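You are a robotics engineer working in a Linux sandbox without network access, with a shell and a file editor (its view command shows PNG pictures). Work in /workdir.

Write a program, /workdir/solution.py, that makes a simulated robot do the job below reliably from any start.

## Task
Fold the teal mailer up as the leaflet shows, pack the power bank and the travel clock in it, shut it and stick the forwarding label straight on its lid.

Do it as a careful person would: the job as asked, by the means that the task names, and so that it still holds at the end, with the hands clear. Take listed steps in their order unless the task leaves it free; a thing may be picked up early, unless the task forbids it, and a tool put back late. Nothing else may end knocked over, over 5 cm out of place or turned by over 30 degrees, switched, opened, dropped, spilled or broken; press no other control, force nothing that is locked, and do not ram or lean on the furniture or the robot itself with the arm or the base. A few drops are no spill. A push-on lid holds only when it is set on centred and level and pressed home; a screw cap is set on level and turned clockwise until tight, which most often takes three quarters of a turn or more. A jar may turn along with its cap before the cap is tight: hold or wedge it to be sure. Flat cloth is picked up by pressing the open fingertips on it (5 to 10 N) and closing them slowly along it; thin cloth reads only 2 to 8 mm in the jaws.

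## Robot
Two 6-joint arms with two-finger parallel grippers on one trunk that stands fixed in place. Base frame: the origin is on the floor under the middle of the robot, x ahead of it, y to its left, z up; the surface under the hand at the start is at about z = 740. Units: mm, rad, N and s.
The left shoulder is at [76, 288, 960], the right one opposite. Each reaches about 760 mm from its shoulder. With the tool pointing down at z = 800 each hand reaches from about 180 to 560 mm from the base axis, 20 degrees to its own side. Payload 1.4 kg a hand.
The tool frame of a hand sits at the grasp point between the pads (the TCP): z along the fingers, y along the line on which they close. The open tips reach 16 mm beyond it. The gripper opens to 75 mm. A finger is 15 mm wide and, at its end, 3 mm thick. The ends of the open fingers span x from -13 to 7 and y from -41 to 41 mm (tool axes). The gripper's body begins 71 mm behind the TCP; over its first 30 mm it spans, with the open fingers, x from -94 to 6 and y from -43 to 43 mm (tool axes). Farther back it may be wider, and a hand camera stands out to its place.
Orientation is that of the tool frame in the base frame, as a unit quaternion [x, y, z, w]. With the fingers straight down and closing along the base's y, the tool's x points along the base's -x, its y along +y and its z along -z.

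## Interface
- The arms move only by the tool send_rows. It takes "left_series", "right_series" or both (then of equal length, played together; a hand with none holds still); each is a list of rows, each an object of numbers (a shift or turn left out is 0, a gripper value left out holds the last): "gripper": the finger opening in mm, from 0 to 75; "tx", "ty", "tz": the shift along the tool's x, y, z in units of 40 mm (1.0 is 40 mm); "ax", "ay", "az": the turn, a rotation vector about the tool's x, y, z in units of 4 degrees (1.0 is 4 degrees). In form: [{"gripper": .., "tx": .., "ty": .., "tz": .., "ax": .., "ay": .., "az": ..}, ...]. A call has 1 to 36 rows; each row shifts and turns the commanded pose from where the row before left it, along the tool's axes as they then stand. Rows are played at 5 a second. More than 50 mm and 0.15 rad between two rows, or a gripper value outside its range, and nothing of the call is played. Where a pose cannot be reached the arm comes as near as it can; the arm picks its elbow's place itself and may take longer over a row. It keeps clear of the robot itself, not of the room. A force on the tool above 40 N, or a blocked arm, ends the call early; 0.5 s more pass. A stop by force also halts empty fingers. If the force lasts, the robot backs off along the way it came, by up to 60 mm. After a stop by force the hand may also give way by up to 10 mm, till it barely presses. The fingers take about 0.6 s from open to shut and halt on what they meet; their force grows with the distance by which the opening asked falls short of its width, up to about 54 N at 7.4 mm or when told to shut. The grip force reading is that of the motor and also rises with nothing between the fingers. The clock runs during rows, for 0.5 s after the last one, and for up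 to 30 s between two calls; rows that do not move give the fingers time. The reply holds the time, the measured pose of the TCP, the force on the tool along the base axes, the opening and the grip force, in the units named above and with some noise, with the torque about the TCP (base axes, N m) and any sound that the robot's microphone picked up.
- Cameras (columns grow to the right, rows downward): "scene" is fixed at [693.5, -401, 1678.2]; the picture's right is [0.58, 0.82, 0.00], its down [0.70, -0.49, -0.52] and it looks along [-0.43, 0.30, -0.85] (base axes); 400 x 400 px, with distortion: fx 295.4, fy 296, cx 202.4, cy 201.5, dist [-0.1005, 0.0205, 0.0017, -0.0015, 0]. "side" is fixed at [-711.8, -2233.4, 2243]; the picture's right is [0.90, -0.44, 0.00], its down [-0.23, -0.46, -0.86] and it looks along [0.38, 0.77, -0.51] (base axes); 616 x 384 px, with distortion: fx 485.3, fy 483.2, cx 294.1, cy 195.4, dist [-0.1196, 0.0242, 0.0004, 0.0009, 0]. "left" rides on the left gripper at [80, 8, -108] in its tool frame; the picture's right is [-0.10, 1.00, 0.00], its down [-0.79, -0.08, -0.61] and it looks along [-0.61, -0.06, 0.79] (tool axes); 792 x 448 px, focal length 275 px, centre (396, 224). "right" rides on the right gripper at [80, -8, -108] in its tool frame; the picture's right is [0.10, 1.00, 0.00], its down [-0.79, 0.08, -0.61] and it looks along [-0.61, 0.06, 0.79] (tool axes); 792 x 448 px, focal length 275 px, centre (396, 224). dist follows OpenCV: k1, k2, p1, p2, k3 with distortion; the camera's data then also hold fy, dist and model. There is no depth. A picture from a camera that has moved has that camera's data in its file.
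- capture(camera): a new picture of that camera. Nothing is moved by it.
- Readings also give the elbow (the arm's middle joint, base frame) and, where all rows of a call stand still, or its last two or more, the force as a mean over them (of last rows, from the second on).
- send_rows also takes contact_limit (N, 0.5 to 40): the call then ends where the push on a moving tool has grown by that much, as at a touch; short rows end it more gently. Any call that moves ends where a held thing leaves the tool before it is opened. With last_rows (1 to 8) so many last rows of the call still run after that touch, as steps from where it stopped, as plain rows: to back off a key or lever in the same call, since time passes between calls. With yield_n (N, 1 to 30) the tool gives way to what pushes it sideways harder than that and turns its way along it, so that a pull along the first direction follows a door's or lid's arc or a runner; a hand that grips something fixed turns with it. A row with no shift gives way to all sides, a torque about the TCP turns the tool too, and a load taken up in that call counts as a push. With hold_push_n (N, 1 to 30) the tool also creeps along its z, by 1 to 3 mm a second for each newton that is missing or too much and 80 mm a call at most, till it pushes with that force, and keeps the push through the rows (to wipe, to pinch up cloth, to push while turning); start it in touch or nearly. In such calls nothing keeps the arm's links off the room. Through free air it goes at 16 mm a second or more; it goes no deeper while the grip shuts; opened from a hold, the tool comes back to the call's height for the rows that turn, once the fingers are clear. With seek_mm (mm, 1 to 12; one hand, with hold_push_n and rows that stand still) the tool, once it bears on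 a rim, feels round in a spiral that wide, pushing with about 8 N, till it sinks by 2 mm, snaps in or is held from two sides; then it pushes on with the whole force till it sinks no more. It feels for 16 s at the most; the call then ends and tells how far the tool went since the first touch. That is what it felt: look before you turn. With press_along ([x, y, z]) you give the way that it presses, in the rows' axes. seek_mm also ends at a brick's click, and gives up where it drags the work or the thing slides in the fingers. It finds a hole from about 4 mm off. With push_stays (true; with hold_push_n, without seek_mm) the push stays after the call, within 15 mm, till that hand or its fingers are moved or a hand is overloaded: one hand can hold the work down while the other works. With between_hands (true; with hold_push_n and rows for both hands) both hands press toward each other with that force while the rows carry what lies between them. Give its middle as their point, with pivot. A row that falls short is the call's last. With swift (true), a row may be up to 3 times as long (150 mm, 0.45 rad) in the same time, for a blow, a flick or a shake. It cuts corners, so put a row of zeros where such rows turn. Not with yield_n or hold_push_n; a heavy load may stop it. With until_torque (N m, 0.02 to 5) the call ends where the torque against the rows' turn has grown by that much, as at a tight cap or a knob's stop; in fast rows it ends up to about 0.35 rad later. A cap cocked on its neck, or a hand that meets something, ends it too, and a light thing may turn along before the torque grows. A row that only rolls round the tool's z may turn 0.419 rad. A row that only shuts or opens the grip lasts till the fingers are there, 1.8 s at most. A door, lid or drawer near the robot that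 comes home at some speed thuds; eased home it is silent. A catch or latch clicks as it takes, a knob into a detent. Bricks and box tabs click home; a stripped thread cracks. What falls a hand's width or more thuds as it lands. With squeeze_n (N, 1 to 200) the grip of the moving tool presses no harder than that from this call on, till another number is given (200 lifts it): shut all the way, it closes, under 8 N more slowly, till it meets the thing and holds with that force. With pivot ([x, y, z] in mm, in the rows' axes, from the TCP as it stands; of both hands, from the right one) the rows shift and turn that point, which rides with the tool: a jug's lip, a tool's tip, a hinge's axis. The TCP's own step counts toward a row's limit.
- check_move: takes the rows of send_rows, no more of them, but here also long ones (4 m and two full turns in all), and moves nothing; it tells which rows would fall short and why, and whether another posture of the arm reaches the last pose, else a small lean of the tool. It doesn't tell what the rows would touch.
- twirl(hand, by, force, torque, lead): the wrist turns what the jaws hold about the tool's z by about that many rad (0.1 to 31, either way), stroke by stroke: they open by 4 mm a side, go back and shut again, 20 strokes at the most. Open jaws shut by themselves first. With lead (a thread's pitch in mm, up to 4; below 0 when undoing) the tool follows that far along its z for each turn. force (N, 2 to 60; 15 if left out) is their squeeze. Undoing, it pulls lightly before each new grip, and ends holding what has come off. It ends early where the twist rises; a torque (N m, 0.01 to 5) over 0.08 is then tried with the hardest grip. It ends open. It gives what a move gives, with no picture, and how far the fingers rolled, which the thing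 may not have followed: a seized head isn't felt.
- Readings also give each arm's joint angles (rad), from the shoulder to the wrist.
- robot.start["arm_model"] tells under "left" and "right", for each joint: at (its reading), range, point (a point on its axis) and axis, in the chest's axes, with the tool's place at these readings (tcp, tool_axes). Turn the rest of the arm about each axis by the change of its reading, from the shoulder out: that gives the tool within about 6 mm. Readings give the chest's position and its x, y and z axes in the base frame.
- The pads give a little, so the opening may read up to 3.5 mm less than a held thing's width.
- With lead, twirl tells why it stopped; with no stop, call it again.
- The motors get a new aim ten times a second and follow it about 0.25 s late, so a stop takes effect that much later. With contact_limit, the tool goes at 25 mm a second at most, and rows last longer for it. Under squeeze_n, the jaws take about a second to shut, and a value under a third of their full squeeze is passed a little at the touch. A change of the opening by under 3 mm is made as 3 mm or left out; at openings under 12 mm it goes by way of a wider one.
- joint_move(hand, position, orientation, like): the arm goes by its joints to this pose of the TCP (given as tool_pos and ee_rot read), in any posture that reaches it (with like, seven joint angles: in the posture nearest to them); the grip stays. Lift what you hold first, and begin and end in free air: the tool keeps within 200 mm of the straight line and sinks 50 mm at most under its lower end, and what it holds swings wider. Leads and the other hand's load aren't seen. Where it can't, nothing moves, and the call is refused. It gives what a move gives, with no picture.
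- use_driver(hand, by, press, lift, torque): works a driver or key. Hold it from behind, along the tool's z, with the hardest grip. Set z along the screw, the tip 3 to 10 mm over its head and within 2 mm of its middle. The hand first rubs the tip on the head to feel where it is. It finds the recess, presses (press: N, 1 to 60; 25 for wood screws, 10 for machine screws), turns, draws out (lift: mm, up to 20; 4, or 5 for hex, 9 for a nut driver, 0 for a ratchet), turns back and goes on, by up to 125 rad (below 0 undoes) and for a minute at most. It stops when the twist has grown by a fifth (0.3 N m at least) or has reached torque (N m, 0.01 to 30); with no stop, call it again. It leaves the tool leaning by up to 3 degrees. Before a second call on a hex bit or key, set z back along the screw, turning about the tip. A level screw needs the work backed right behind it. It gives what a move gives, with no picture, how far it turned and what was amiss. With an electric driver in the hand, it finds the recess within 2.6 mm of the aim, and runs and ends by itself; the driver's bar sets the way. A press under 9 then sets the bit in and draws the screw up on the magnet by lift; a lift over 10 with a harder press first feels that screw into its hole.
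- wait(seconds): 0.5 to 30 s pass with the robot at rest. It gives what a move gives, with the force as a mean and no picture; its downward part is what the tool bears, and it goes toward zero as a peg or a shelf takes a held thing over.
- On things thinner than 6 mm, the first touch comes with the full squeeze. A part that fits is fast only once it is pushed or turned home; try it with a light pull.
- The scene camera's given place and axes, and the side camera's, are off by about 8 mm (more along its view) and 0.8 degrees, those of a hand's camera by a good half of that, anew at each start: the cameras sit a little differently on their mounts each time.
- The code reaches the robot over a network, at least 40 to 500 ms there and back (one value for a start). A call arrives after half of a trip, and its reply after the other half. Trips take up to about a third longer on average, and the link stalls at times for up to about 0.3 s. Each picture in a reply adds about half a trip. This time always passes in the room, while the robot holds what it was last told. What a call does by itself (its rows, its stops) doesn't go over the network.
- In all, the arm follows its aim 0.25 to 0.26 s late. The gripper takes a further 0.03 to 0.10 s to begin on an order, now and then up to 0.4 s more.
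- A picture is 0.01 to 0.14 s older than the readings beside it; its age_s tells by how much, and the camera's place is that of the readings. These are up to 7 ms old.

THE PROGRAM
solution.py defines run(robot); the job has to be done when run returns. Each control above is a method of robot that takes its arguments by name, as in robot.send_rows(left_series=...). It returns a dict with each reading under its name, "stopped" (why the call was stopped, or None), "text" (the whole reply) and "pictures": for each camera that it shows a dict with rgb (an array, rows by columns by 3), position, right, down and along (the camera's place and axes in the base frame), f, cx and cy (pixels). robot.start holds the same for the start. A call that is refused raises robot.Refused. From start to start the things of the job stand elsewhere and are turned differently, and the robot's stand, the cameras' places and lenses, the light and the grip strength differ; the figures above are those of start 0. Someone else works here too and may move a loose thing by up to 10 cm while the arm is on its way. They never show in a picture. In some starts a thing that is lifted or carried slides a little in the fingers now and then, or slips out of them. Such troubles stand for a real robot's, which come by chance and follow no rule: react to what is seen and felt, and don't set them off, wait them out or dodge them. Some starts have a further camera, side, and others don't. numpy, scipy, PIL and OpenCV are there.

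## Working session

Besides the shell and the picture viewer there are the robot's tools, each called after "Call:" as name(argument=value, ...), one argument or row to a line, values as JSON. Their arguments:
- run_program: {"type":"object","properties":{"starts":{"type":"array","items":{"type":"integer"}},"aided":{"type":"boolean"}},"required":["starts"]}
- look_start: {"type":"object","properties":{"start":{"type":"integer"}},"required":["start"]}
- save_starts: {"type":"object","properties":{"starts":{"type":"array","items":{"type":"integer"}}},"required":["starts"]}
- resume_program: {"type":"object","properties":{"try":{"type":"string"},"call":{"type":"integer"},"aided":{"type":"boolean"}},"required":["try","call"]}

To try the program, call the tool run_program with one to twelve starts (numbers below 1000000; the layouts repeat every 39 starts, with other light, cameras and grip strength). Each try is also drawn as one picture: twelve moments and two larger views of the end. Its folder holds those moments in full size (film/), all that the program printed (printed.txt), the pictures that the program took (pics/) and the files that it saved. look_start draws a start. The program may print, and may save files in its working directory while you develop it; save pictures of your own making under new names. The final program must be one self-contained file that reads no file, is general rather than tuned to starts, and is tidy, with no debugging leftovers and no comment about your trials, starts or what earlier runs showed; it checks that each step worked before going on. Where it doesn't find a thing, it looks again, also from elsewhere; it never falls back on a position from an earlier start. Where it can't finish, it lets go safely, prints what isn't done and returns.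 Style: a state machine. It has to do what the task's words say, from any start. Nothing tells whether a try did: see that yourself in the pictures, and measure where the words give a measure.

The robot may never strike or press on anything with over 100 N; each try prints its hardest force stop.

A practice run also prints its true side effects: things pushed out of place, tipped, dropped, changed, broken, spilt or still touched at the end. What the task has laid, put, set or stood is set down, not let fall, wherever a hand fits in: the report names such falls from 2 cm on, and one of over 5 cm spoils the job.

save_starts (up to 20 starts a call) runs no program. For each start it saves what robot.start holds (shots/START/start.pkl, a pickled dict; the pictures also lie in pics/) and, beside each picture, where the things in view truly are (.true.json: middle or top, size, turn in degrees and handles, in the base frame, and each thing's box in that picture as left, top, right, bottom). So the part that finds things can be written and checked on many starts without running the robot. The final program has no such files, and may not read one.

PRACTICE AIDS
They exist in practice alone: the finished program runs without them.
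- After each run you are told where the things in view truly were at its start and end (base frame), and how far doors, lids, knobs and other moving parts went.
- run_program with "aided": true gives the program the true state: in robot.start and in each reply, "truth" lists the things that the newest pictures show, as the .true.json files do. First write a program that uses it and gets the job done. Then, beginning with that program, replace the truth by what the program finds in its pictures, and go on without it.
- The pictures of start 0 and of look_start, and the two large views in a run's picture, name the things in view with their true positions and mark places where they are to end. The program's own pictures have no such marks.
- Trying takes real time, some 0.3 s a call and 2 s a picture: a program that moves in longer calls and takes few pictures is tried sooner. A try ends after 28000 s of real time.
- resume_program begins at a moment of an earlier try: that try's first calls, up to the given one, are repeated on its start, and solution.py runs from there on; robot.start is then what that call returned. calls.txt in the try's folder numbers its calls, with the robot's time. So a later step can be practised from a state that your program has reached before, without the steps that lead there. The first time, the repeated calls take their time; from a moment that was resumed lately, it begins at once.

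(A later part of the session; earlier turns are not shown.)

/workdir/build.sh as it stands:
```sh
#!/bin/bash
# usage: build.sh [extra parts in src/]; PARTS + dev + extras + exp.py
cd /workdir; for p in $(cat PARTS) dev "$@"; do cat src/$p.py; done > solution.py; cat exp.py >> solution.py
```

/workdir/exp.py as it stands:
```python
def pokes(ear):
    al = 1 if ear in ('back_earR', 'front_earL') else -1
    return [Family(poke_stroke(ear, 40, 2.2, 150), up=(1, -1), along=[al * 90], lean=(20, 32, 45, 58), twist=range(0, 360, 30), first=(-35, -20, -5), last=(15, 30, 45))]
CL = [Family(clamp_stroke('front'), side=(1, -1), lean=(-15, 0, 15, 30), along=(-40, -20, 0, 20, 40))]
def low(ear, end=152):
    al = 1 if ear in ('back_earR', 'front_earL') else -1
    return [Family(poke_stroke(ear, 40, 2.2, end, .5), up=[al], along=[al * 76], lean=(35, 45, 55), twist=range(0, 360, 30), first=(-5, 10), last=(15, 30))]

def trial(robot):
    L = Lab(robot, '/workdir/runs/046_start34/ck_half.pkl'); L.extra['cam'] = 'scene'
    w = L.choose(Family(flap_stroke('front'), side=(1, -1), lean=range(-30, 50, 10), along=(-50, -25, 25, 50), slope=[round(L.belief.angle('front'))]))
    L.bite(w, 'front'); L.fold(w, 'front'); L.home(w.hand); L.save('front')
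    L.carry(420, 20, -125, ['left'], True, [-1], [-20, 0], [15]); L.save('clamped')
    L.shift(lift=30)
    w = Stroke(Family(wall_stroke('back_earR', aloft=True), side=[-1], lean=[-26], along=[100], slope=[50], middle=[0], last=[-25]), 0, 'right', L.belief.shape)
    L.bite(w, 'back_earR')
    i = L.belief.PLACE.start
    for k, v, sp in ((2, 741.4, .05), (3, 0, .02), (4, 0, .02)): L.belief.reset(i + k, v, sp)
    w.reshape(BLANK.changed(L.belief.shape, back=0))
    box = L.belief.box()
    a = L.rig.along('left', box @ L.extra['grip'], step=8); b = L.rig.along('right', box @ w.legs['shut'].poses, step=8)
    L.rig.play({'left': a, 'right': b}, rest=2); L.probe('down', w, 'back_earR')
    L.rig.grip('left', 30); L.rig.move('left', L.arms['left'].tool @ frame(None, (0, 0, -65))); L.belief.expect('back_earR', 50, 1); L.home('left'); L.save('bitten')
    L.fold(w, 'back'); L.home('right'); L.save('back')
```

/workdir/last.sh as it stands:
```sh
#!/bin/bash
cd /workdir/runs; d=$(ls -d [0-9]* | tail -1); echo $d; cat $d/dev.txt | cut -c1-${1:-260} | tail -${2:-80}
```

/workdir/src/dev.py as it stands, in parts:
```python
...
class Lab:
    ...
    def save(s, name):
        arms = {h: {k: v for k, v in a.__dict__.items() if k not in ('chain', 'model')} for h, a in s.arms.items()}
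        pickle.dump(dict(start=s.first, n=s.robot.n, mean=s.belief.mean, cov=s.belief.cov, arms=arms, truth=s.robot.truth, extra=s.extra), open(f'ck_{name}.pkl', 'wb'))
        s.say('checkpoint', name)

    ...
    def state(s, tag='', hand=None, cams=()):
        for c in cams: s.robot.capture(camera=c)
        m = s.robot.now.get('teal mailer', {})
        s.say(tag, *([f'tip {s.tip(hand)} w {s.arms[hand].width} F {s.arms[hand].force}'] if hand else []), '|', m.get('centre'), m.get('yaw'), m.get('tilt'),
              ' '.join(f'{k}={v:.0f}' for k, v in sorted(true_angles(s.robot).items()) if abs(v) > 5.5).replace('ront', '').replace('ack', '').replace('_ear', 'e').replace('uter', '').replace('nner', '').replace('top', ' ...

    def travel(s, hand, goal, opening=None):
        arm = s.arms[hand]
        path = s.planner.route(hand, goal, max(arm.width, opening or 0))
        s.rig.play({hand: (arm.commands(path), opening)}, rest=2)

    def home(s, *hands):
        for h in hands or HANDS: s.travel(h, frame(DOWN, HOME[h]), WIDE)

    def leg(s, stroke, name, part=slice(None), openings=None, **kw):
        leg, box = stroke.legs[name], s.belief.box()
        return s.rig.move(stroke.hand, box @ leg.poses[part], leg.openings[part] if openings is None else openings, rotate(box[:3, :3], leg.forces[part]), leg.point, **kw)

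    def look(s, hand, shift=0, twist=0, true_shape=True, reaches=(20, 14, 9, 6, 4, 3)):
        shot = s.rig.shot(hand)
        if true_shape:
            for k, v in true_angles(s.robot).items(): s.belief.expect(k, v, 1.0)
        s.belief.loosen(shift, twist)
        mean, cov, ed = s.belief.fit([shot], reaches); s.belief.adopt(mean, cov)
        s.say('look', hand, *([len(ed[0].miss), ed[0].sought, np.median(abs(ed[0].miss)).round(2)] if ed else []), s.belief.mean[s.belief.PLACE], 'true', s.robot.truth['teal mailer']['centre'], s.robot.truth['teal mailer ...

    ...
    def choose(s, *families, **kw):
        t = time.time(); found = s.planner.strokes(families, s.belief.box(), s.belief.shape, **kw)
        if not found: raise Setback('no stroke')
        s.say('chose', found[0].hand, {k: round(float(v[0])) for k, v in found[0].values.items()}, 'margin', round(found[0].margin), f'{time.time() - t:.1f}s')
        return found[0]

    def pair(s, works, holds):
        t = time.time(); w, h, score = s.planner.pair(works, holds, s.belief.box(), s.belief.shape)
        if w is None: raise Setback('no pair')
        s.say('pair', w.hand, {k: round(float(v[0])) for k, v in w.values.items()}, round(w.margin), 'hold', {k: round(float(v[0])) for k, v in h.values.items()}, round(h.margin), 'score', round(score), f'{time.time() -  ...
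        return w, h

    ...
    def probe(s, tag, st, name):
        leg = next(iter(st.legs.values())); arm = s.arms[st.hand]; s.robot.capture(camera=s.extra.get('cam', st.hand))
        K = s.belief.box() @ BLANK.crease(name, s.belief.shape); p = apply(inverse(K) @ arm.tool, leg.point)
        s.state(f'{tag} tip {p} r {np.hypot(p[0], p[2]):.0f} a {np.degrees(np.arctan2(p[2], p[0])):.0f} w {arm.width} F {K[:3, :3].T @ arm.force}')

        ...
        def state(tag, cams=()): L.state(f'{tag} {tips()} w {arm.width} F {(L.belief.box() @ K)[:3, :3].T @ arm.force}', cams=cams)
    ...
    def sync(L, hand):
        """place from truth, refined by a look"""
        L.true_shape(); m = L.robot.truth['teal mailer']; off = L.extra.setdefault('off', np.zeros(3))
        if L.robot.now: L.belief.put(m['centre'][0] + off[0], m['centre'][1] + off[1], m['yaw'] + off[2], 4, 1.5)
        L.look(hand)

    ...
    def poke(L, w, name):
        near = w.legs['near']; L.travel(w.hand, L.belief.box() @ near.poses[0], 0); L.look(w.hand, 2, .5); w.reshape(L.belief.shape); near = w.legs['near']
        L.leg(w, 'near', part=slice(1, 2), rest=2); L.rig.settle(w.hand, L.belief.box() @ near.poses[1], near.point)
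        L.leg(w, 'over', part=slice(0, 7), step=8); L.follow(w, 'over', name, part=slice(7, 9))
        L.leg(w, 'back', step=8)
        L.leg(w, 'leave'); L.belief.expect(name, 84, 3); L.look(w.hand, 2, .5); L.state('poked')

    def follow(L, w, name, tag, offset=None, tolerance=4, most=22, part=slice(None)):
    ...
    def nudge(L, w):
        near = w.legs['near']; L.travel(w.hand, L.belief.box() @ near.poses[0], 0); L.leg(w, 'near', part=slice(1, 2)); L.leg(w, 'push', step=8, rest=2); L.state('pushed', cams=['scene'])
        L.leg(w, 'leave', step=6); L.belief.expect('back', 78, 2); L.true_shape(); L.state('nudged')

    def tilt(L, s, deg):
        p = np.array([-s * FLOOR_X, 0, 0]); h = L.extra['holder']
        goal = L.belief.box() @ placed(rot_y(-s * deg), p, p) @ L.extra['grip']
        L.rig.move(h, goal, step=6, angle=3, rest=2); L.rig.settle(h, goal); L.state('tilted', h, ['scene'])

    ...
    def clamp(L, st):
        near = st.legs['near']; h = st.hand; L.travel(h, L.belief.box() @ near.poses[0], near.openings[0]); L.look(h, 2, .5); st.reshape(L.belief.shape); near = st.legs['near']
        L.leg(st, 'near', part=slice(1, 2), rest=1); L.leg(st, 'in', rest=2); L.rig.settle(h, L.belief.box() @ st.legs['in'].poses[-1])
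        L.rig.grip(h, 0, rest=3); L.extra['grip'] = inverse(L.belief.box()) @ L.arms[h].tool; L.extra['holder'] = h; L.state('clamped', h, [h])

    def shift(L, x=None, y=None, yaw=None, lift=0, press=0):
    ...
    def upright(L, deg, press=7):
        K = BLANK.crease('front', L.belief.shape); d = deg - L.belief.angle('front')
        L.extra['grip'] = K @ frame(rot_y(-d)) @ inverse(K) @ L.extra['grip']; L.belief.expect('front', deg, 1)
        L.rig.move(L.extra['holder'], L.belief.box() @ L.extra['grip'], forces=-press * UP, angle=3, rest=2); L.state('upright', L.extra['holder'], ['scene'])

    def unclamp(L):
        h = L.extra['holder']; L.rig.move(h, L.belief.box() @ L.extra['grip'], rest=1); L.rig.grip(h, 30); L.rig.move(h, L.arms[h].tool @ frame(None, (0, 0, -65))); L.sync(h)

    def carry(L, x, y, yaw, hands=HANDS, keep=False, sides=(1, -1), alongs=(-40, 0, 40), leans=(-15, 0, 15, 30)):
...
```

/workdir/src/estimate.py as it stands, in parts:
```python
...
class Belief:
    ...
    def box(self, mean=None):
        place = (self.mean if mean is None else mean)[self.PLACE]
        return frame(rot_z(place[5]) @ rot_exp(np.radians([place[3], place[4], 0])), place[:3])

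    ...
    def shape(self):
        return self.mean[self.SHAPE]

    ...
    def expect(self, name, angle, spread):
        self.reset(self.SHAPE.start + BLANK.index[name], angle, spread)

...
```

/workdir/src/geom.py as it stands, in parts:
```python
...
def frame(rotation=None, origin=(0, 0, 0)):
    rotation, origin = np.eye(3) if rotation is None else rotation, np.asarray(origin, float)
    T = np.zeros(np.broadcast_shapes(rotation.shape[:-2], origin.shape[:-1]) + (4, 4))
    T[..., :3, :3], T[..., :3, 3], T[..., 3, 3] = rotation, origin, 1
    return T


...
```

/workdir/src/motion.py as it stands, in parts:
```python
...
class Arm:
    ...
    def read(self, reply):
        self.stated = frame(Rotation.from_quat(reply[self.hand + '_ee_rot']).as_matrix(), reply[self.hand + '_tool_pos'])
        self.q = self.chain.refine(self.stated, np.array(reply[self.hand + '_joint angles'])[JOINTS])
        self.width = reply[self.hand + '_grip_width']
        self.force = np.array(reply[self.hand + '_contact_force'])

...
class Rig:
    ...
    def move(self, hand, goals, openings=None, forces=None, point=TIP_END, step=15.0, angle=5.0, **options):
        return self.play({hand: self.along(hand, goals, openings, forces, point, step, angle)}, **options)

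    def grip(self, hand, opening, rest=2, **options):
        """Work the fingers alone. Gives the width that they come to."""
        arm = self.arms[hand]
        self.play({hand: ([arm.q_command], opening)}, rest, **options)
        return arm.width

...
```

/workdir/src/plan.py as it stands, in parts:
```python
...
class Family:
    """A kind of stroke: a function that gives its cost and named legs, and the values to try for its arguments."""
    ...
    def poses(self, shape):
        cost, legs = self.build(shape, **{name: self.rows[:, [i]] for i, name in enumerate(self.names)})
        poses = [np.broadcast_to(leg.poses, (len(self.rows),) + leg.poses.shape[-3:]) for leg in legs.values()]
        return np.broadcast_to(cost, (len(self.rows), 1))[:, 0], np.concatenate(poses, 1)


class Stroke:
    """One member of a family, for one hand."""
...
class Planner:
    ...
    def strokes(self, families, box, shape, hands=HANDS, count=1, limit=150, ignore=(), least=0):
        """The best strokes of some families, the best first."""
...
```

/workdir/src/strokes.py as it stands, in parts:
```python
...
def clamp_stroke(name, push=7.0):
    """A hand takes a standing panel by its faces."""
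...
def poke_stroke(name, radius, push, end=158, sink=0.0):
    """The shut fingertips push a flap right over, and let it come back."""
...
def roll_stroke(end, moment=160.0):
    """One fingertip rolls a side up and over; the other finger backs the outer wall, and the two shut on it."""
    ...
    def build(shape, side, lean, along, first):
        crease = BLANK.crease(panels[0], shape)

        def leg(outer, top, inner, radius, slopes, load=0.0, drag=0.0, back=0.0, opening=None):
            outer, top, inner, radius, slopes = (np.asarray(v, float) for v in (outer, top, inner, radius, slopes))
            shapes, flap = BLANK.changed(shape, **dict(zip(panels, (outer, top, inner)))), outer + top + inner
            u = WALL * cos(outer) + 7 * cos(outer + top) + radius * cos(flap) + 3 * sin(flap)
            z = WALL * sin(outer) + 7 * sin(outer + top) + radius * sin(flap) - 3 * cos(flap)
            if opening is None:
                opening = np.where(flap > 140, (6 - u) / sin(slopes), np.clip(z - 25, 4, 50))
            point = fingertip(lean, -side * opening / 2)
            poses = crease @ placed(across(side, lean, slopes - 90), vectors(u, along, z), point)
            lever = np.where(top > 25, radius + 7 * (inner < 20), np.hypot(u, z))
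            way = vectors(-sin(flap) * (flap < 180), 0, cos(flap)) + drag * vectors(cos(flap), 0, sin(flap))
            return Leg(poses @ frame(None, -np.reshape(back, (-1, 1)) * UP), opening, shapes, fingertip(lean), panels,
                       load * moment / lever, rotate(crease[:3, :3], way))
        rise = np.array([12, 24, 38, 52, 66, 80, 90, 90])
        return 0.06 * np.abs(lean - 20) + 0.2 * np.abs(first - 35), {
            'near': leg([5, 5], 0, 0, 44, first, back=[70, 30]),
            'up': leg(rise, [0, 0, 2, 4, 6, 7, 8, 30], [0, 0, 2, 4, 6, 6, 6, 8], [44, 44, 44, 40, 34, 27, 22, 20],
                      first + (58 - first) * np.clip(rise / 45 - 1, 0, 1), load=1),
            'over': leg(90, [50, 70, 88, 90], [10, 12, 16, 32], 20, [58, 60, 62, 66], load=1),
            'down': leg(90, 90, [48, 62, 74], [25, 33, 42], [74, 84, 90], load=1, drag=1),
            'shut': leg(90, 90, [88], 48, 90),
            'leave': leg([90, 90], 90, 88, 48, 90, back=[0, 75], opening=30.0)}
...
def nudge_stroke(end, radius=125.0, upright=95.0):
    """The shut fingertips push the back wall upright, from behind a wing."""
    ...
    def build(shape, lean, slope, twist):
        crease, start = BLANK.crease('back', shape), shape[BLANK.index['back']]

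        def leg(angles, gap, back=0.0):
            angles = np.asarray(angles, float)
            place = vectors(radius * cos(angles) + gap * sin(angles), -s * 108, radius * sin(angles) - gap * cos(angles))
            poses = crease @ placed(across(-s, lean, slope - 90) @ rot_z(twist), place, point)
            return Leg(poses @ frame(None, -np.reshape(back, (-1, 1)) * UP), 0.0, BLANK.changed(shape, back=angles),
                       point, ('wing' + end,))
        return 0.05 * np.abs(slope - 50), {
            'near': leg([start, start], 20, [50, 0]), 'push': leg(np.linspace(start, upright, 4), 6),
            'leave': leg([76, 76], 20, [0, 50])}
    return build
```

```bash
cd /workdir
python3 - <<'E'
e=open('exp.py').read()
e=e[:e.index('def trial')]+'''def fixed(st): return [Family(st.family.build, **{k: list(v) for k, v in st.values.items()})]

def trial(robot):
    L = Lab(robot, '/workdir/runs/060_start34/ck_back.pkl'); L.extra['cam'] = 'scene'
    h = L.carry(420, 20, -106, ['left'], True, [-1], [-40], [30]); L.upright(88)
    hold = [Family(clamp_stroke('front'), side=[-1], lean=[30], along=[-40])]
    w, _ = L.pair(pokes('front_earR'), hold); L.poke(w, 'front_earR'); L.home('right'); L.shift(420, 20, -116, press=7)
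    w, _ = L.pair(low('back_earR', 160), hold); L.poke(w, 'back_earR'); L.home('right'); L.shift(420, 0, -90); L.unclamp(); L.home('left'); L.save('right')
    h = L.carry(420, -20, -74, ['right'], True, [1], [40], [30]); L.upright(88)
    hold = [Family(clamp_stroke('front'), side=[1], lean=[30], along=[40])]
    w, _ = L.pair(pokes('front_earL'), hold); L.poke(w, 'front_earL'); L.home('left'); L.shift(420, -20, -63, press=7)
    w, _ = L.pair(low('back_earL', 160), hold); L.poke(w, 'back_earL'); L.home('left'); L.shift(420, 20, -92); L.unclamp(); L.home('right'); L.sync('right'); L.state('four'); L.save('four')
'''
e=e.replace("poke_stroke(ear, 40, 2.2, 150)","poke_stroke(ear, 40, 2.2, 156)")
open('exp.py','w').write(e)
E
./build.sh; python3 dry.py 34
```

```text
204 pair right {'up': -1, 'along': -90, 'lean': 45, 'twist': 150, 'first': -20, 'last': 15} 13 hold {'side': -1, 'lean': 30, 'along': -40} 16 score 9 2.1s
222 pair right {'up': 1, 'along': 76, 'lean': 45, 'twist': 120, 'first': -5, 'last': 15} 2 hold {'side': -1, 'lean': 30, 'along': -40} 16 score -2 1.2s
262 pair left {'up': 1, 'along': 90, 'lean': 45, 'twist': 210, 'first': -20, 'last': 15} 13 hold {'side': 1, 'lean': 30, 'along': 40} 16 score 9 2.1s
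280 pair left {'up': -1, 'along': -76, 'lean': 45, 'twist': 240, 'first': -5, 'last': 15} 3 hold {'side': 1, 'lean': 30, 'along': 40} 17 score -2 1.2s
dry done, clock 186
```

```bash
cd /workdir; sed -i "s/along=\[al \* 76\]/along=[al * 76, al * 82]/; s/first=(-5, 10), last=(15, 30))\]/first=(-20, -5, 10), last=(15, 30))]/; s/L.shift(420, 20, -116, press=7)/L.shift(420, 20, -120, press=7)/; s/L.shift(420, -20, -63, press=7)/L.shift(420, -20, -60, press=7)/" exp.py; ./build.sh; python3 dry.py 34
```

```text
204 pair right {'up': -1, 'along': -90, 'lean': 45, 'twist': 150, 'first': -20, 'last': 15} 13 hold {'side': -1, 'lean': 30, 'along': -40} 16 score 9 1.9s
222 pair right {'up': 1, 'along': 82, 'lean': 45, 'twist': 120, 'first': 10, 'last': 30} 5 hold {'side': -1, 'lean': 30, 'along': -40} 18 score 1 2.2s
263 pair left {'up': 1, 'along': 90, 'lean': 45, 'twist': 210, 'first': -20, 'last': 15} 13 hold {'side': 1, 'lean': 30, 'along': 40} 16 score 9 2.1s
281 pair left {'up': -1, 'along': -82, 'lean': 45, 'twist': 240, 'first': -5, 'last': 30} 5 hold {'side': 1, 'lean': 30, 'along': 40} 13 score 1 2.0s
dry done, clock 188
```

Call:
resume_program(
  try="060_start34",
  call=188,
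  aided=true,
)

```text
start 34: the program ran to its end; ended at 645 s after 122 calls; force stops 0; side effects: none; picture: runs/061_start34/film.png
truly, at the start (base frame, mm): teal mailer middle [417.0, -26.0, 741.0], turned -120.0 degrees; power bank middle [588.0, -297.0, 748.0], turned -177.0 degrees; teal mailer inside top [420.0, -28.0, 743.0], turned -120.0 degrees; travel clock middle [507.0, -442.0, 749.0], turned -10.0 degrees; forwarding label middle [557.0, 295.0, 815.0], turned -127.0 degrees; teal mailer right inner wall middle [323.0, -190.0, 741.0], turned to 0.0 degrees (shut 90.0, open 0.0); teal mailer right wall top middle [340.0, -161.0, 741.0], turned to -0.0 degrees (shut 90.0, open 0.0); teal mailer right outer wall middle [357.0, -130.0, 741.0], turned to -0.0 degrees (shut 90.0, open 0.0); teal mailer right front ear middle [287.0, -78.0, 741.0], turned to -0.0 degrees (shut 90.0, open 0.0); teal mailer front wall middle [341.0, 17.0, 741.0], turned to 0.0 degrees (shut 90.0, open 0.0); teal mailer right back ear middle [437.0, -165.0, 741.0], turned to -0.0 degrees (shut 90.0, open 0.0); teal mailer left front ear middle [396.0, 112.0, 741.0], turned to -0.0 degrees (shut 90.0, open 0.0); teal mailer left outer wall middle [477.0, 78.0, 741.0], turned to -0.0 degrees (shut 90.0, open 0.0); teal mailer back wall middle [493.0, -70.0, 741.0], turned to -0.0 degrees (shut 90.0, open 0.0); teal mailer right lid wing middle [519.0, -200.0, 741.0], turned to 0.0 degrees (shut 90.0, open 0.0); teal mailer left wall top middle [494.0, 108.0, 741.0], turned to -0.0 degrees (shut 90.0, open 0.0)
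truly, at the end (base frame, mm): teal mailer middle [426.0, 18.0, 741.0], turned -92.0 degrees; power bank middle [588.0, -297.0, 748.0], turned -177.0 degrees; teal mailer inside top [430.0, 18.0, 743.0], turned -92.0 degrees; travel clock middle [507.0, -442.0, 749.0], turned -10.0 degrees; forwarding label middle [557.0, 295.0, 815.0], turned -127.0 degrees; teal mailer left inner wall middle [432.0, 207.0, 742.0], turned to 0.0 degrees (shut 90.0, open 0.0); teal mailer right inner wall middle [421.0, -171.0, 743.0], turned to 0.9 degrees (shut 90.0, open 0.0); teal mailer left wall top middle [431.0, 173.0, 742.0], turned to -0.1 degrees (shut 90.0, open 0.0); teal mailer left front ear middle [396.0, 103.0, 773.0], turned to 92.9 degrees (shut 90.0, open 0.0); teal mailer right wall top middle [422.0, -136.0, 742.0], turned to 0.7 degrees (shut 90.0, open 0.0); teal mailer left outer wall middle [430.0, 138.0, 742.0], turned to 0.4 degrees (shut 90.0, open 0.0); teal mailer right front ear middle [391.0, -65.0, 773.0], turned to 92.3 degrees (shut 90.0, open 0.0); teal mailer right outer wall middle [423.0, -102.0, 742.0], turned to 0.2 degrees (shut 90.0, open 0.0); teal mailer left lid wing middle [521.0, 116.0, 854.0], turned to 0.8 degrees (shut 90.0, open 0.0); teal mailer left back ear middle [471.0, 106.0, 778.0], turned to 81.7 degrees (shut 90.0, open 0.0); teal mailer front wall middle [369.0, 20.0, 773.0], turned to 87.7 degrees (shut 90.0, open 0.0)
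truly, parts that move: teal mailer right inner wall turns from 90 (shut) to 0 (open) degrees: 0 at the start, 0 to 1.3 on the way, 0.9 at the end; teal mailer right wall top turns from 90 (shut) to 0 (open) degrees: -0 at the start, -0 to 3.5 on the way, 0.7 at the end; teal mailer right outer wall turns from 90 (shut) to 0 (open) degrees: -0 at the start, -0.1 to 9.6 on the way, 0.2 at the end; teal mailer right front ear turns from 90 (shut) to 0 (open) degrees: -0 at the start, -50.8 to 172 on the way, 92.3 at the end; teal mailer front wall turns from 90 (shut) to 0 (open) degrees: 0 at the start, 0 to 154.2 on the way, 87.7 at the end; teal mailer right back ear turns from 90 (shut) to 0 (open) degrees: -0 at the start, -27.9 to 155.6 on the way, 88 at the end; teal mailer left front ear turns from 90 (shut) to 0 (open) degrees: -0 at the start, -50.9 to 172 on the way, 92.9 at the end; teal mailer left outer wall turns from 90 (shut) to 0 (open) degrees: -0 at the start, -0.1 to 1.4 on the way, 0.4 at the end
```

```bash
cd /workdir; ./last.sh 220 | grep -v look | tail -42
```

```text
061_start34
188 carry left {'side': array([-1.]), 'lean': array([30.]), 'along': array([-40.])} 1.5672162514207244
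196 clamped tip [-36.6 -52.2  40.4] w 2.6 F [ 3.6 -0.1 -0.6] | [431.0, 31.0, 742.0] -122.0 0 b=87 beL=-14 f=95 feL=-26 feR=-28
201 shifted tip [-36.8 -51.7  40.1] w 2.6 F [ 0.1 -0.4  1.7] | [422.0, 22.0, 742.0] -106.0 1 b=84 beL=-14 f=95 feL=-26 feR=-28
203 upright tip [-37.3 -58.3  38.5] w 2.6 F [ 4.  -0.7  6.2] | [421.0, 22.0, 742.0] -106.0 0 b=83 beL=-14 f=88 feL=-26 feR=-28
203 pair right {'up': -1, 'along': -90, 'lean': 45, 'twist': 150, 'first': -20, 'last': 15} 12 hold {'side': -1, 'lean': 30, 'along': -40} 16 score 9 1.9s
213 over e [ 2.6  2.5 -0.1] o [ 4.7  5.7 -0.5] tip [-25.7 -90.2  30.7] r 40 a 130 w 0.0 F [ 3.2 -2.5 -2.5] | [422.0, 22.0, 742.0] -105.0 0 b=83 f=88 feL=-26 feR=150
215 over e [-2.  -0.3  0.3] o [ 3.   5.5 -0.2] tip [-32.1 -89.7  22. ] r 39 a 146 w 0.0 F [ 0.7 -0.2  4.2] | [422.0, 22.0, 742.0] -105.0 0 b=83 f=88 feL=-26 feR=172
218 poked | [422.0, 22.0, 742.0] -105.0 0 b=83 f=88 feL=-26 feR=94
222 shifted tip [-35.8 -57.1  38.4] w 2.6 F [-2.6  1.7  7.7] | [423.0, 21.0, 742.0] -119.0 0 b=83 beL=-14 f=88 feL=-26 feR=94
222 pair right {'up': 1, 'along': 82, 'lean': 35, 'twist': 120, 'first': -5, 'last': 30} 6 hold {'side': -1, 'lean': 30, 'along': -40} 19 score 3 2.1s
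231 over e [ 1.4 -2.5 -0. ] o [ 1.1 -2.  -0. ] tip [-28.2  82.3  27.8] r 40 a 135 w 0.0 F [3.9 2.5 1.9] | [425.0, 23.0, 742.0] -118.0 0 b=76 beR=137 f=88 feL=-26 feR=94
235 over e [-1.  -1.6 -0.1] o [-5.8 -5.2  5.5] tip [-34.5  82.3  17.8] r 39 a 153 w 0.0 F [ 0.  -3.9 -1.3] | [425.0, 23.0, 741.0] -118.0 0 b=74 beR=155 f=88 feL=-26 feR=94
238 poked | [425.0, 23.0, 742.0] -118.0 0 b=74 beL=-14 beR=88 f=88 feL=-26 feR=92
244 shifted tip [-36.9 -54.6  41.6] w 2.6 F [-0.3 -0.7 -2. ] | [425.0, 1.0, 743.0] -89.0 2 b=74 beL=-14 beR=88 f=86 feL=-26 feR=92
250 checkpoint right
250 carry right {'side': array([1.]), 'lean': array([30.]), 'along': array([40.])} 13.0
259 clamped tip [ 36.8 -57.3  37.4] w 2.6 F [-0.9  1.   0.1] | [426.0, 1.0, 742.0] -90.0 0 b=75 beR=88 f=87 feL=-26 feR=92
263 shifted tip [ 35.8 -57.4  37.9] w 2.6 F [4.9 1.8 0.7] | [424.0, -22.0, 741.0] -73.0 0 b=75 beR=88 f=88 feL=-26 feR=92
265 upright tip [ 36.6 -57.   37.5] w 2.6 F [-4.3  0.1 11. ] | [424.0, -22.0, 742.0] -73.0 0 b=75 beR=88 f=88 feL=-26 feR=92
265 pair left {'up': 1, 'along': 90, 'lean': 45, 'twist': 210, 'first': -5, 'last': 30} 15 hold {'side': 1, 'lean': 30, 'along': 40} 25 score 10 1.4s
272 over e [-2.3  1.  -1.5] o [-1.8  0.8 -1.2] tip [-25.4  91.5  32.2] r 41 a 128 w 0.0 F [ 4.1  0.2 -3.2] | [425.0, -23.0, 742.0] -74.0 0 b=75 beL=-14 beR=88 f=88 feL=142 feR=92
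274 over e [2.5 1.2 1.7] o [0.2 1.8 0.1] tip [-31.6  88.3  20.5] r 38 a 147 w 0.0 F [1.8 3.  4.3] | [425.0, -23.0, 742.0] -74.0 0 b=75 beL=-14 beR=88 f=88 feL=172 feR=92
277 poked | [425.0, -23.0, 741.0] -74.0 0 b=75 beL=-14 beR=88 f=88 feL=93 feR=92
281 shifted tip [ 36.2 -55.5  37.3] w 2.6 F [-3.1 -0.1 10.9] | [427.0, -20.0, 742.0] -60.0 0 b=75 beR=88 f=88 feL=93 feR=92
281 pair left {'up': -1, 'along': -82, 'lean': 35, 'twist': 240, 'first': -5, 'last': 30} 16 hold {'side': 1, 'lean': 30, 'along': 40} 14 score 10 2.1s
291 over e [ 1.3 -0.3  2.3] o [ 2.4 -4.4  2.6] tip [-24.6 -79.8  30.3] r 39 a 129 w 0.0 F [ 1.4  3.  -1.3] | [427.0, -27.0, 741.0] -61.0 0 b=73 beL=130 beR=88 f=88 feL=93 feR=92
293 over e [1.7 2.2 2.8] o [ 3.8 -2.7  4.8] tip [-33.8 -78.7  20.8] r 40 a 148 w 0.0 F [ 3.7 -0.5  3.1] | [427.0, -27.0, 741.0] -61.0 0 b=71 beL=152 beR=88 f=88 feL=93 feR=92
296 poked | [427.0, -27.0, 741.0] -61.0 0 b=71 beL=82 beR=88 f=88 feL=93 feR=92
302 shifted tip [ 36.2 -55.   37.8] w 2.6 F [-0.8  0.2 -0.4] | [426.0, 19.0, 742.0] -92.0 0 b=72 beL=82 beR=88 f=88 feL=93 feR=92
310 four | [426.0, 18.0, 741.0] -92.0 0 beL=82 f=88 feL=93 feR=92
310 checkpoint four
```

```bash
cd /workdir
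python3 - <<'E'
s=open('src/strokes.py').read()
s=s.replace("[44, 44, 44, 40, 34, 27, 22, 20]","[44, 44, 44, 42, 40, 38, 36, 34]").replace("[10, 12, 16, 32], 20, [58, 60, 62, 66]","[10, 12, 16, 32], 33, [58, 62, 68, 74]").replace("[25, 33, 42], [74, 84, 90]","[36, 40, 44], [82, 90, 90]")
open('src/strokes.py','w').write(s)
e=open('exp.py').read()
e=e[:e.index('def trial')]+'''def roll(L, end, hold, nudge=True):
    s = 1 if end == 'R' else -1; name = 'outer' + end
    sh = L.belief.shape.copy(); L.belief.expect('back', 88, 1)
    w, h = L.pair([Family(roll_stroke(end), side=(1, -1), lean=(10, 20, 30), along=(-15, 0, 15), first=[35])], hold)
    L.belief.expect('back', sh[2], 1); L.clamp(h); L.shift(press=5); L.upright(89, 5)
    if nudge: L.nudge(L.choose(Family(nudge_stroke(end, upright=104), lean=(20, 35, 50, 60), slope=(50, 65, 80, 90), twist=range(0, 360, 30)), hands=[w.hand]))
    L.tilt(s, 8)
    near = w.legs['near']; L.travel(w.hand, L.belief.box() @ near.poses[0], 4); L.leg(w, 'near', part=slice(1, 2), rest=1)
    L.rig.move(w.hand, L.belief.box() @ near.poses[1] @ frame(None, (0, 0, 30)), step=6, rest=2)
    L.shift(press=7); L.leg(w, 'up', part=slice(0, 5), step=8); L.probe('up', w, name); L.look(w.hand, 3, 1); L.extra['roll'] = w.values; L.save('up' + end)
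    L.leg(w, 'up', part=slice(5, 8), step=8); L.probe('up', w, name)
    offset = L.follow(w, 'over', name); L.save('over' + end)
    for i in range(3): L.leg(w, 'down', part=slice(i, i + 1), step=5, rest=1); L.probe('down', w, name)
    L.leg(w, 'shut', step=4, rest=2); L.probe('shut', w, name)
    L.rig.grip(w.hand, 0, squeeze_n=20, rest=4); L.probe('shut', w, name)
    L.rig.grip(w.hand, 30, squeeze_n=200); L.probe('open', w, name); L.leg(w, 'leave'); L.look(w.hand, 2, .5); L.state('rolled'); L.home(w.hand)
    L.unclamp(); L.home(h.hand); L.sync(h.hand); L.state('free'); L.save('rolled' + end)

def trial(robot):
    L = Lab(robot, '/workdir/runs/061_start34/ck_four.pkl'); L.extra.pop('cam'); L.belief.expect('back', 72, 1)
    roll(L, 'R', CL)
'''
open('exp.py','w').write(e)
s=open('src/strokes.py').read()
s=s.replace("""'push': leg(np.linspace(start, upright, 4), 6),
            'leave': leg([76, 76], 20, [0, 50])}""","""'push': leg(np.linspace(start, upright, 4), 6),
            'leave': leg([84, 84], 20, [0, 50])}""");open('src/strokes.py','w').write(s)
s=open('src/dev.py').read().replace("L.belief.expect('back', 78, 2)","L.belief.expect('back', 87, 2)");open('src/dev.py','w').write(s)
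E
./build.sh; python3 dry.py 34
```

```text
310 pair right {'side': -1, 'lean': 30, 'along': 0, 'first': 35} 10 hold {'side': -1, 'lean': 30, 'along': -40} 25 score -1 0.4s
324 chose right {'lean': 60, 'slope': 80, 'twist': 180} margin 15 0.0s
dry done, clock 92
```

Call:
resume_program(
  try="061_start34",
  call=310,
  aided=true,
)

```text
start 34: the program ran to its end; ended at 761 s after 67 calls; force stops 0; side effects: none; picture: runs/062_start34/film.png
truly, at the start (base frame, mm): teal mailer middle [417.0, -26.0, 741.0], turned -120.0 degrees; power bank middle [588.0, -297.0, 748.0], turned -177.0 degrees; teal mailer inside top [420.0, -28.0, 743.0], turned -120.0 degrees; travel clock middle [507.0, -442.0, 749.0], turned -10.0 degrees; forwarding label middle [557.0, 295.0, 815.0], turned -127.0 degrees; teal mailer right inner wall middle [323.0, -190.0, 741.0], turned to 0.0 degrees (shut 90.0, open 0.0); teal mailer right wall top middle [340.0, -161.0, 741.0], turned to -0.0 degrees (shut 90.0, open 0.0); teal mailer right outer wall middle [357.0, -130.0, 741.0], turned to -0.0 degrees (shut 90.0, open 0.0); teal mailer right front ear middle [287.0, -78.0, 741.0], turned to -0.0 degrees (shut 90.0, open 0.0); teal mailer front wall middle [341.0, 17.0, 741.0], turned to 0.0 degrees (shut 90.0, open 0.0); teal mailer right back ear middle [437.0, -165.0, 741.0], turned to -0.0 degrees (shut 90.0, open 0.0); teal mailer left front ear middle [396.0, 112.0, 741.0], turned to -0.0 degrees (shut 90.0, open 0.0); teal mailer left outer wall middle [477.0, 78.0, 741.0], turned to -0.0 degrees (shut 90.0, open 0.0); teal mailer back wall middle [493.0, -70.0, 741.0], turned to -0.0 degrees (shut 90.0, open 0.0); teal mailer right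 lid wing middle [519.0, -200.0, 741.0], turned to 0.0 degrees (shut 90.0, open 0.0); teal mailer left wall top middle [494.0, 108.0, 741.0], turned to -0.0 degrees (shut 90.0, open 0.0)
truly, at the end (base frame, mm): teal mailer middle [426.0, 18.0, 741.0], turned -91.0 degrees; power bank middle [588.0, -297.0, 748.0], turned -177.0 degrees; teal mailer inside top [430.0, 18.0, 743.0], turned -91.0 degrees; travel clock middle [507.0, -442.0, 749.0], turned -10.0 degrees; forwarding label middle [557.0, 295.0, 815.0], turned -127.0 degrees; teal mailer left inner wall middle [431.0, 207.0, 743.0], turned to 0.4 degrees (shut 90.0, open 0.0); teal mailer left wall top middle [430.0, 173.0, 742.0], turned to 0.7 degrees (shut 90.0, open 0.0); teal mailer right wall top middle [423.0, -108.0, 794.0], turned to 58.0 degrees (shut 90.0, open 0.0); teal mailer left front ear middle [397.0, 102.0, 772.0], turned to 92.8 degrees (shut 90.0, open 0.0); teal mailer right inner wall middle [424.0, -79.0, 809.0], turned to 48.1 degrees (shut 90.0, open 0.0); teal mailer left outer wall middle [429.0, 138.0, 742.0], turned to 0.6 degrees (shut 90.0, open 0.0); teal mailer left lid wing middle [495.0, 117.0, 859.0], turned to 0.8 degrees (shut 90.0, open 0.0); teal mailer right front ear middle [393.0, -66.0, 772.0], turned to 89.1 degrees (shut 90.0, open 0.0); teal mailer right outer wall middle [424.0, -90.0, 766.0], turned to 51.5 degrees (shut 90.0, open 0.0); teal mailer right lid wing middle [489.0, -84.0, 859.0], turned to 1.4 degrees (shut 90.0, open 0.0); teal mailer left back ear middle [463.0, 106.0, 774.0], turned to 81.6 degrees (shut 90.0, open 0.0)
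truly, parts that move: teal mailer right inner wall turns from 90 (shut) to 0 (open) degrees: 0 at the start, 0 to 85.9 on the way, 48.1 at the end; teal mailer right wall top turns from 90 (shut) to 0 (open) degrees: -0 at the start, -0 to 99 on the way, 58 at the end; teal mailer right outer wall turns from 90 (shut) to 0 (open) degrees: -0 at the start, -0 to 90.4 on the way, 51.5 at the end; teal mailer right front ear turns from 90 (shut) to 0 (open) degrees: -0 at the start, -27.9 to 172 on the way, 89.1 at the end; teal mailer front wall turns from 90 (shut) to 0 (open) degrees: 0 at the start, 0 to 95.9 on the way, 89.2 at the end; teal mailer right back ear turns from 90 (shut) to 0 (open) degrees: -0 at the start, -0 to 155.6 on the way, 88.2 at the end; teal mailer left front ear turns from 90 (shut) to 0 (open) degrees: -0 at the start, -0 to 92.9 on the way, 92.8 at the end; teal mailer left outer wall turns from 90 (shut) to 0 (open) degrees: -0 at the start, -0 to 8 on the way, 0.6 at the end
```

```bash
cd /workdir; ./last.sh 220 | grep -v look | tail -42
```

```text
062_start34
310 pair right {'side': -1, 'lean': 30, 'along': 0, 'first': 35} 10 hold {'side': -1, 'lean': 30, 'along': -40} 25 score -1 0.4s
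317 clamped tip [-35.7 -57.4  38.5] w 2.6 F [-1.4 -0.4  1.2] | [426.0, 18.0, 742.0] -92.0 0 b=72 beL=82 beR=88 f=89 feL=93 feR=92
320 shifted tip [-36.7 -56.6  38. ] w 2.6 F [ 3.4 -0.2  4. ] | [426.0, 18.0, 742.0] -92.0 0 b=72 beL=82 beR=88 f=89 feL=93 feR=92
322 upright tip [-36.1 -57.1  38. ] w 2.6 F [-1.9  1.3  3.4] | [426.0, 18.0, 741.0] -92.0 0 b=72 beL=82 beR=88 f=89 feL=93 feR=92
322 chose right {'lean': 60, 'slope': 80, 'twist': 180} margin 16 0.0s
326 pushed | [424.0, 17.0, 745.0] -92.0 3 b=92 beL=82 beR=88 f=92 feL=93 feR=92 wingR=14
328 nudged | [425.0, 17.0, 741.0] -92.0 0 b=89 beL=82 beR=88 f=89 feL=93 feR=92
331 tilted tip [-42.3 -57.8  45.1] w 2.6 F [ 3.6 -1.7 -0.8] | [424.0, 19.0, 754.0] -91.0 8 b=88 beL=82 beR=88 f=89 feL=93 feR=92 oL=8
337 shifted tip [-37.3 -56.1  37.4] w 2.6 F [-1.7  2.9  8.9] | [426.0, 18.0, 741.0] -92.0 0 b=87 beL=82 beR=88 f=89 feL=93 feR=92 oR=8
339 up tip [52.9  0.9 88.4] r 103 a 59 w 49.3 F [ 1.7 -0.6 -3.6] | [426.0, 19.0, 742.0] -91.0 0 b=87 beL=82 beR=88 f=89 feL=93 feR=92 iR=7 oR=67 tR=7
340 checkpoint upR
342 up tip [-7.4 -0.2 86.1] r 86 a 95 w 49.3 F [ 3.  -3.6  3.6] | [426.0, 19.0, 741.0] -91.0 0 beL=82 beR=90 f=89 feL=93 feR=92 iR=14 oR=90 tR=28
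346 over e [1.  2.  1.5] o [9.  2.8 1.1] tip [-14.2  -2.   73.1] r 74 a 101 w 45.4 F [-2.5  3.9  0.4] | [426.0, 18.0, 741.0] -91.0 0 beL=82 beR=90 f=89 feL=93 feR=92 iR=11 oR=90 tR=47
348 over e [-1.5  1.6  2.7] o [7.8 4.1 3.2] tip [-14.9  -1.6  58.4] r 60 a 104 w 50.6 F [ 2.1 -4.   4. ] | [426.0, 18.0, 741.0] -91.0 0 b=87 beL=82 beR=89 f=89 feL=93 feR=92 iR=11 oR=85 tR=78
352 over e [-3.4  1.6  0.5] o [-2.6  8.5  7.7] tip [-13.5  -1.6  48.5] r 50 a 106 w 50.6 F [ 1.8 -2.4  0.1] | [426.0, 18.0, 741.0] -91.0 0 b=87 beL=82 beR=89 f=89 feL=93 feR=92 iR=8 oR=87 tR=94
354 over e [ 1.1 -3.   0.1] o [-1.7  6.1  7.8] tip [-16.4   3.   41.9] r 45 a 111 w 44.6 F [ 2.8 -4.9  4.5] | [426.0, 18.0, 741.0] -91.0 0 b=87 beL=82 beR=89 f=89 feL=93 feR=92 iR=28 oR=86 tR=90
354 checkpoint overR
356 down tip [-17.6   1.8  31.1] r 36 a 120 w 39.8 F [ 3.7 -0.8  4.4] | [426.0, 18.0, 741.0] -91.0 0 b=87 beL=82 beR=90 f=89 feL=93 feR=92 iR=36 oR=89 tR=98
358 down tip [-15.2   1.2  22.8] r 27 a 124 w 34.4 F [ 4.6 -2.6  3.4] | [426.0, 18.0, 741.0] -91.0 0 b=87 beL=82 beR=89 f=89 feL=93 feR=91 iR=49 oR=89 tR=98
360 down tip [-11.9   0.1  19.8] r 23 a 121 w 28.2 F [-2.7  2.8  1.8] | [426.0, 18.0, 741.0] -91.0 0 b=87 beL=82 beR=90 f=89 feL=93 feR=91 iR=57 oR=90 tR=99
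362 shut tip [-8.6  0.2 19.9] r 22 a 113 w 19.2 F [-1.2  1.1  6.7] | [426.0, 19.0, 741.0] -91.0 0 b=87 beL=82 beR=90 f=89 feL=93 feR=91 iR=84 oR=90 tR=82
364 shut tip [-8.4  0.2 19.8] r 21 a 113 w 18.6 F [-0.2 -0.5  3.8] | [427.0, 19.0, 741.0] -91.0 0 b=87 beL=82 beR=90 f=89 feL=93 feR=91 iR=86 oR=90 tR=81
366 open tip [-8.7  0.7 19.9] r 22 a 114 w 29.6 F [-1.6  0.7  0.9] | [427.0, 19.0, 741.0] -91.0 0 b=87 beL=82 beR=89 f=89 feL=93 feR=89 iR=78 oR=89 tR=82
368 rolled | [426.0, 18.0, 742.0] -91.0 0 b=85 beL=82 beR=88 f=89 feL=93 feR=89 iR=48 oR=52 tR=58
377 free | [426.0, 18.0, 741.0] -91.0 0 beL=82 feL=93 feR=89 iR=48 oR=52 tR=58
377 checkpoint rolledR
```

```bash
cd /workdir
python3 - <<'E'
e=open('exp.py').read()
e=e[:e.index('def trial')]+'''def trial(robot):
    L = Lab(robot, '/workdir/runs/062_start34/ck_overR.pkl'); name = 'outerR'
    fam = Family(roll_stroke('R'), **{k: list(v) for k, v in L.extra['roll'].items()}); w = Stroke(fam, 0, 'right', L.belief.shape)
    L.leg(w, 'down', step=5); L.leg(w, 'shut', step=4, rest=2); L.probe('shut', w, name)
    for f in (30, 200):
        L.rig.grip(w.hand, 0, squeeze_n=f, rest=4); L.probe(f'shut {f}', w, name)
    L.save('pinched')
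    L.rig.grip(w.hand, 30, squeeze_n=200); L.probe('open', w, name); L.leg(w, 'leave'); L.look(w.hand, 2, .5); L.state('rolled'); L.home(w.hand)
    L.unclamp(); L.home('left'); L.sync('left'); L.state('free'); L.save('rolledR')
'''
open('exp.py','w').write(e)
E
./build.sh; python3 dry.py 34
```

```text
dry done, clock 25
```

Call:
resume_program(
  try="062_start34",
  call=354,
  aided=true,
)

```text
start 34: the program ran to its end; ended at 760 s after 21 calls; force stops 0; side effects: none; picture: runs/063_start34/film.png
truly, at the start (base frame, mm): teal mailer middle [417.0, -26.0, 741.0], turned -120.0 degrees; power bank middle [588.0, -297.0, 748.0], turned -177.0 degrees; teal mailer inside top [420.0, -28.0, 743.0], turned -120.0 degrees; travel clock middle [507.0, -442.0, 749.0], turned -10.0 degrees; forwarding label middle [557.0, 295.0, 815.0], turned -127.0 degrees; teal mailer right inner wall middle [323.0, -190.0, 741.0], turned to 0.0 degrees (shut 90.0, open 0.0); teal mailer right wall top middle [340.0, -161.0, 741.0], turned to -0.0 degrees (shut 90.0, open 0.0); teal mailer right outer wall middle [357.0, -130.0, 741.0], turned to -0.0 degrees (shut 90.0, open 0.0); teal mailer right front ear middle [287.0, -78.0, 741.0], turned to -0.0 degrees (shut 90.0, open 0.0); teal mailer front wall middle [341.0, 17.0, 741.0], turned to 0.0 degrees (shut 90.0, open 0.0); teal mailer right back ear middle [437.0, -165.0, 741.0], turned to -0.0 degrees (shut 90.0, open 0.0); teal mailer left front ear middle [396.0, 112.0, 741.0], turned to -0.0 degrees (shut 90.0, open 0.0); teal mailer left outer wall middle [477.0, 78.0, 741.0], turned to -0.0 degrees (shut 90.0, open 0.0); teal mailer back wall middle [493.0, -70.0, 741.0], turned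 to -0.0 degrees (shut 90.0, open 0.0); teal mailer right lid wing middle [519.0, -200.0, 741.0], turned to 0.0 degrees (shut 90.0, open 0.0); teal mailer left wall top middle [494.0, 108.0, 741.0], turned to -0.0 degrees (shut 90.0, open 0.0)
truly, at the end (base frame, mm): teal mailer middle [426.0, 19.0, 741.0], turned -91.0 degrees; power bank middle [588.0, -297.0, 748.0], turned -177.0 degrees; teal mailer inside top [430.0, 19.0, 743.0], turned -91.0 degrees; travel clock middle [507.0, -442.0, 749.0], turned -10.0 degrees; forwarding label middle [557.0, 295.0, 815.0], turned -127.0 degrees; teal mailer left inner wall middle [430.0, 208.0, 743.0], turned to 0.4 degrees (shut 90.0, open 0.0); teal mailer left wall top middle [429.0, 173.0, 742.0], turned to 0.7 degrees (shut 90.0, open 0.0); teal mailer left front ear middle [396.0, 103.0, 772.0], turned to 92.8 degrees (shut 90.0, open 0.0); teal mailer left lid wing middle [492.0, 118.0, 860.0], turned to 0.8 degrees (shut 90.0, open 0.0); teal mailer left outer wall middle [429.0, 139.0, 742.0], turned to 0.5 degrees (shut 90.0, open 0.0); teal mailer right wall top middle [424.0, -67.0, 806.0], turned to 69.8 degrees (shut 90.0, open 0.0); teal mailer right lid wing middle [487.0, -83.0, 860.0], turned to 1.4 degrees (shut 90.0, open 0.0); teal mailer left back ear middle [462.0, 106.0, 773.0], turned to 81.6 degrees (shut 90.0, open 0.0); teal mailer right outer wall middle [424.0, -70.0, 773.0], turned to 89.6 degrees (shut 90.0, open 0.0); teal mailer right inner wall middle [425.0, -61.0, 776.0], turned to 106.1 degrees (shut 90.0, open 0.0); teal mailer front wall middle [369.0, 20.0, 773.0], turned to 88.8 degrees (shut 90.0, open 0.0)
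truly, parts that move: teal mailer right inner wall turns from 90 (shut) to 0 (open) degrees: 0 at the start, 0 to 110.5 on the way, 106.1 at the end; teal mailer right wall top turns from 90 (shut) to 0 (open) degrees: -0 at the start, -0 to 98.1 on the way, 69.8 at the end; teal mailer right outer wall turns from 90 (shut) to 0 (open) degrees: -0 at the start, -0 to 90.4 on the way, 89.6 at the end; teal mailer right front ear turns from 90 (shut) to 0 (open) degrees: -0 at the start, -0 to 92.4 on the way, 89.5 at the end; teal mailer front wall turns from 90 (shut) to 0 (open) degrees: 0 at the start, 0 to 92.3 on the way, 88.8 at the end; teal mailer right back ear turns from 90 (shut) to 0 (open) degrees: -0 at the start, -0 to 90.1 on the way, 89.5 at the end; teal mailer left front ear turns from 90 (shut) to 0 (open) degrees: -0 at the start, -0 to 92.9 on the way, 92.8 at the end; teal mailer left outer wall turns from 90 (shut) to 0 (open) degrees: -0 at the start, -0 to 8 on the way, 0.5 at the end
```

```bash
cd /workdir; ./last.sh 220 | grep -v look | tail -42
```

```text
063_start34
   !! 356 stopped in row 4 (right hand): the held thing left the tool; the commanded pose is now the measured one
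358 shut tip [-6.3  0.3 15.6] r 17 a 112 w 16.0 F [-3.5  2.6  0.3] | [427.0, 19.0, 741.0] -91.0 0 b=87 beL=82 beR=90 f=89 feL=93 feR=90 iR=97 oR=90 tR=74
360 shut 30 tip [-2.6  1.  16. ] r 16 a 99 w 8.6 F [-3.1  2.4 -0.8] | [427.0, 19.0, 742.0] -91.0 0 b=86 beL=82 beR=90 f=89 feL=93 feR=90 iR=110 oR=90 tR=70
362 shut 200 tip [-2.5  0.9 16. ] r 16 a 99 w 8.6 F [-3.4  3.  -0.8] | [427.0, 19.0, 742.0] -91.0 0 b=86 beL=82 beR=90 f=89 feL=93 feR=90 iR=110 oR=90 tR=70
362 checkpoint pinched
364 open tip [-1.9  1.2 16.2] r 16 a 97 w 29.6 F [-3.8  2.7 -0.8] | [427.0, 19.0, 742.0] -91.0 0 b=86 beL=82 beR=90 f=89 feL=93 feR=90 iR=107 oR=90 tR=70
366 rolled | [427.0, 18.0, 742.0] -91.0 0 b=86 beL=82 beR=90 f=89 feL=93 feR=90 iR=106 oR=90 tR=70
375 free | [426.0, 19.0, 741.0] -91.0 0 beL=82 feL=93 feR=90 iR=106 oR=90 tR=70
375 checkpoint rolledR
```

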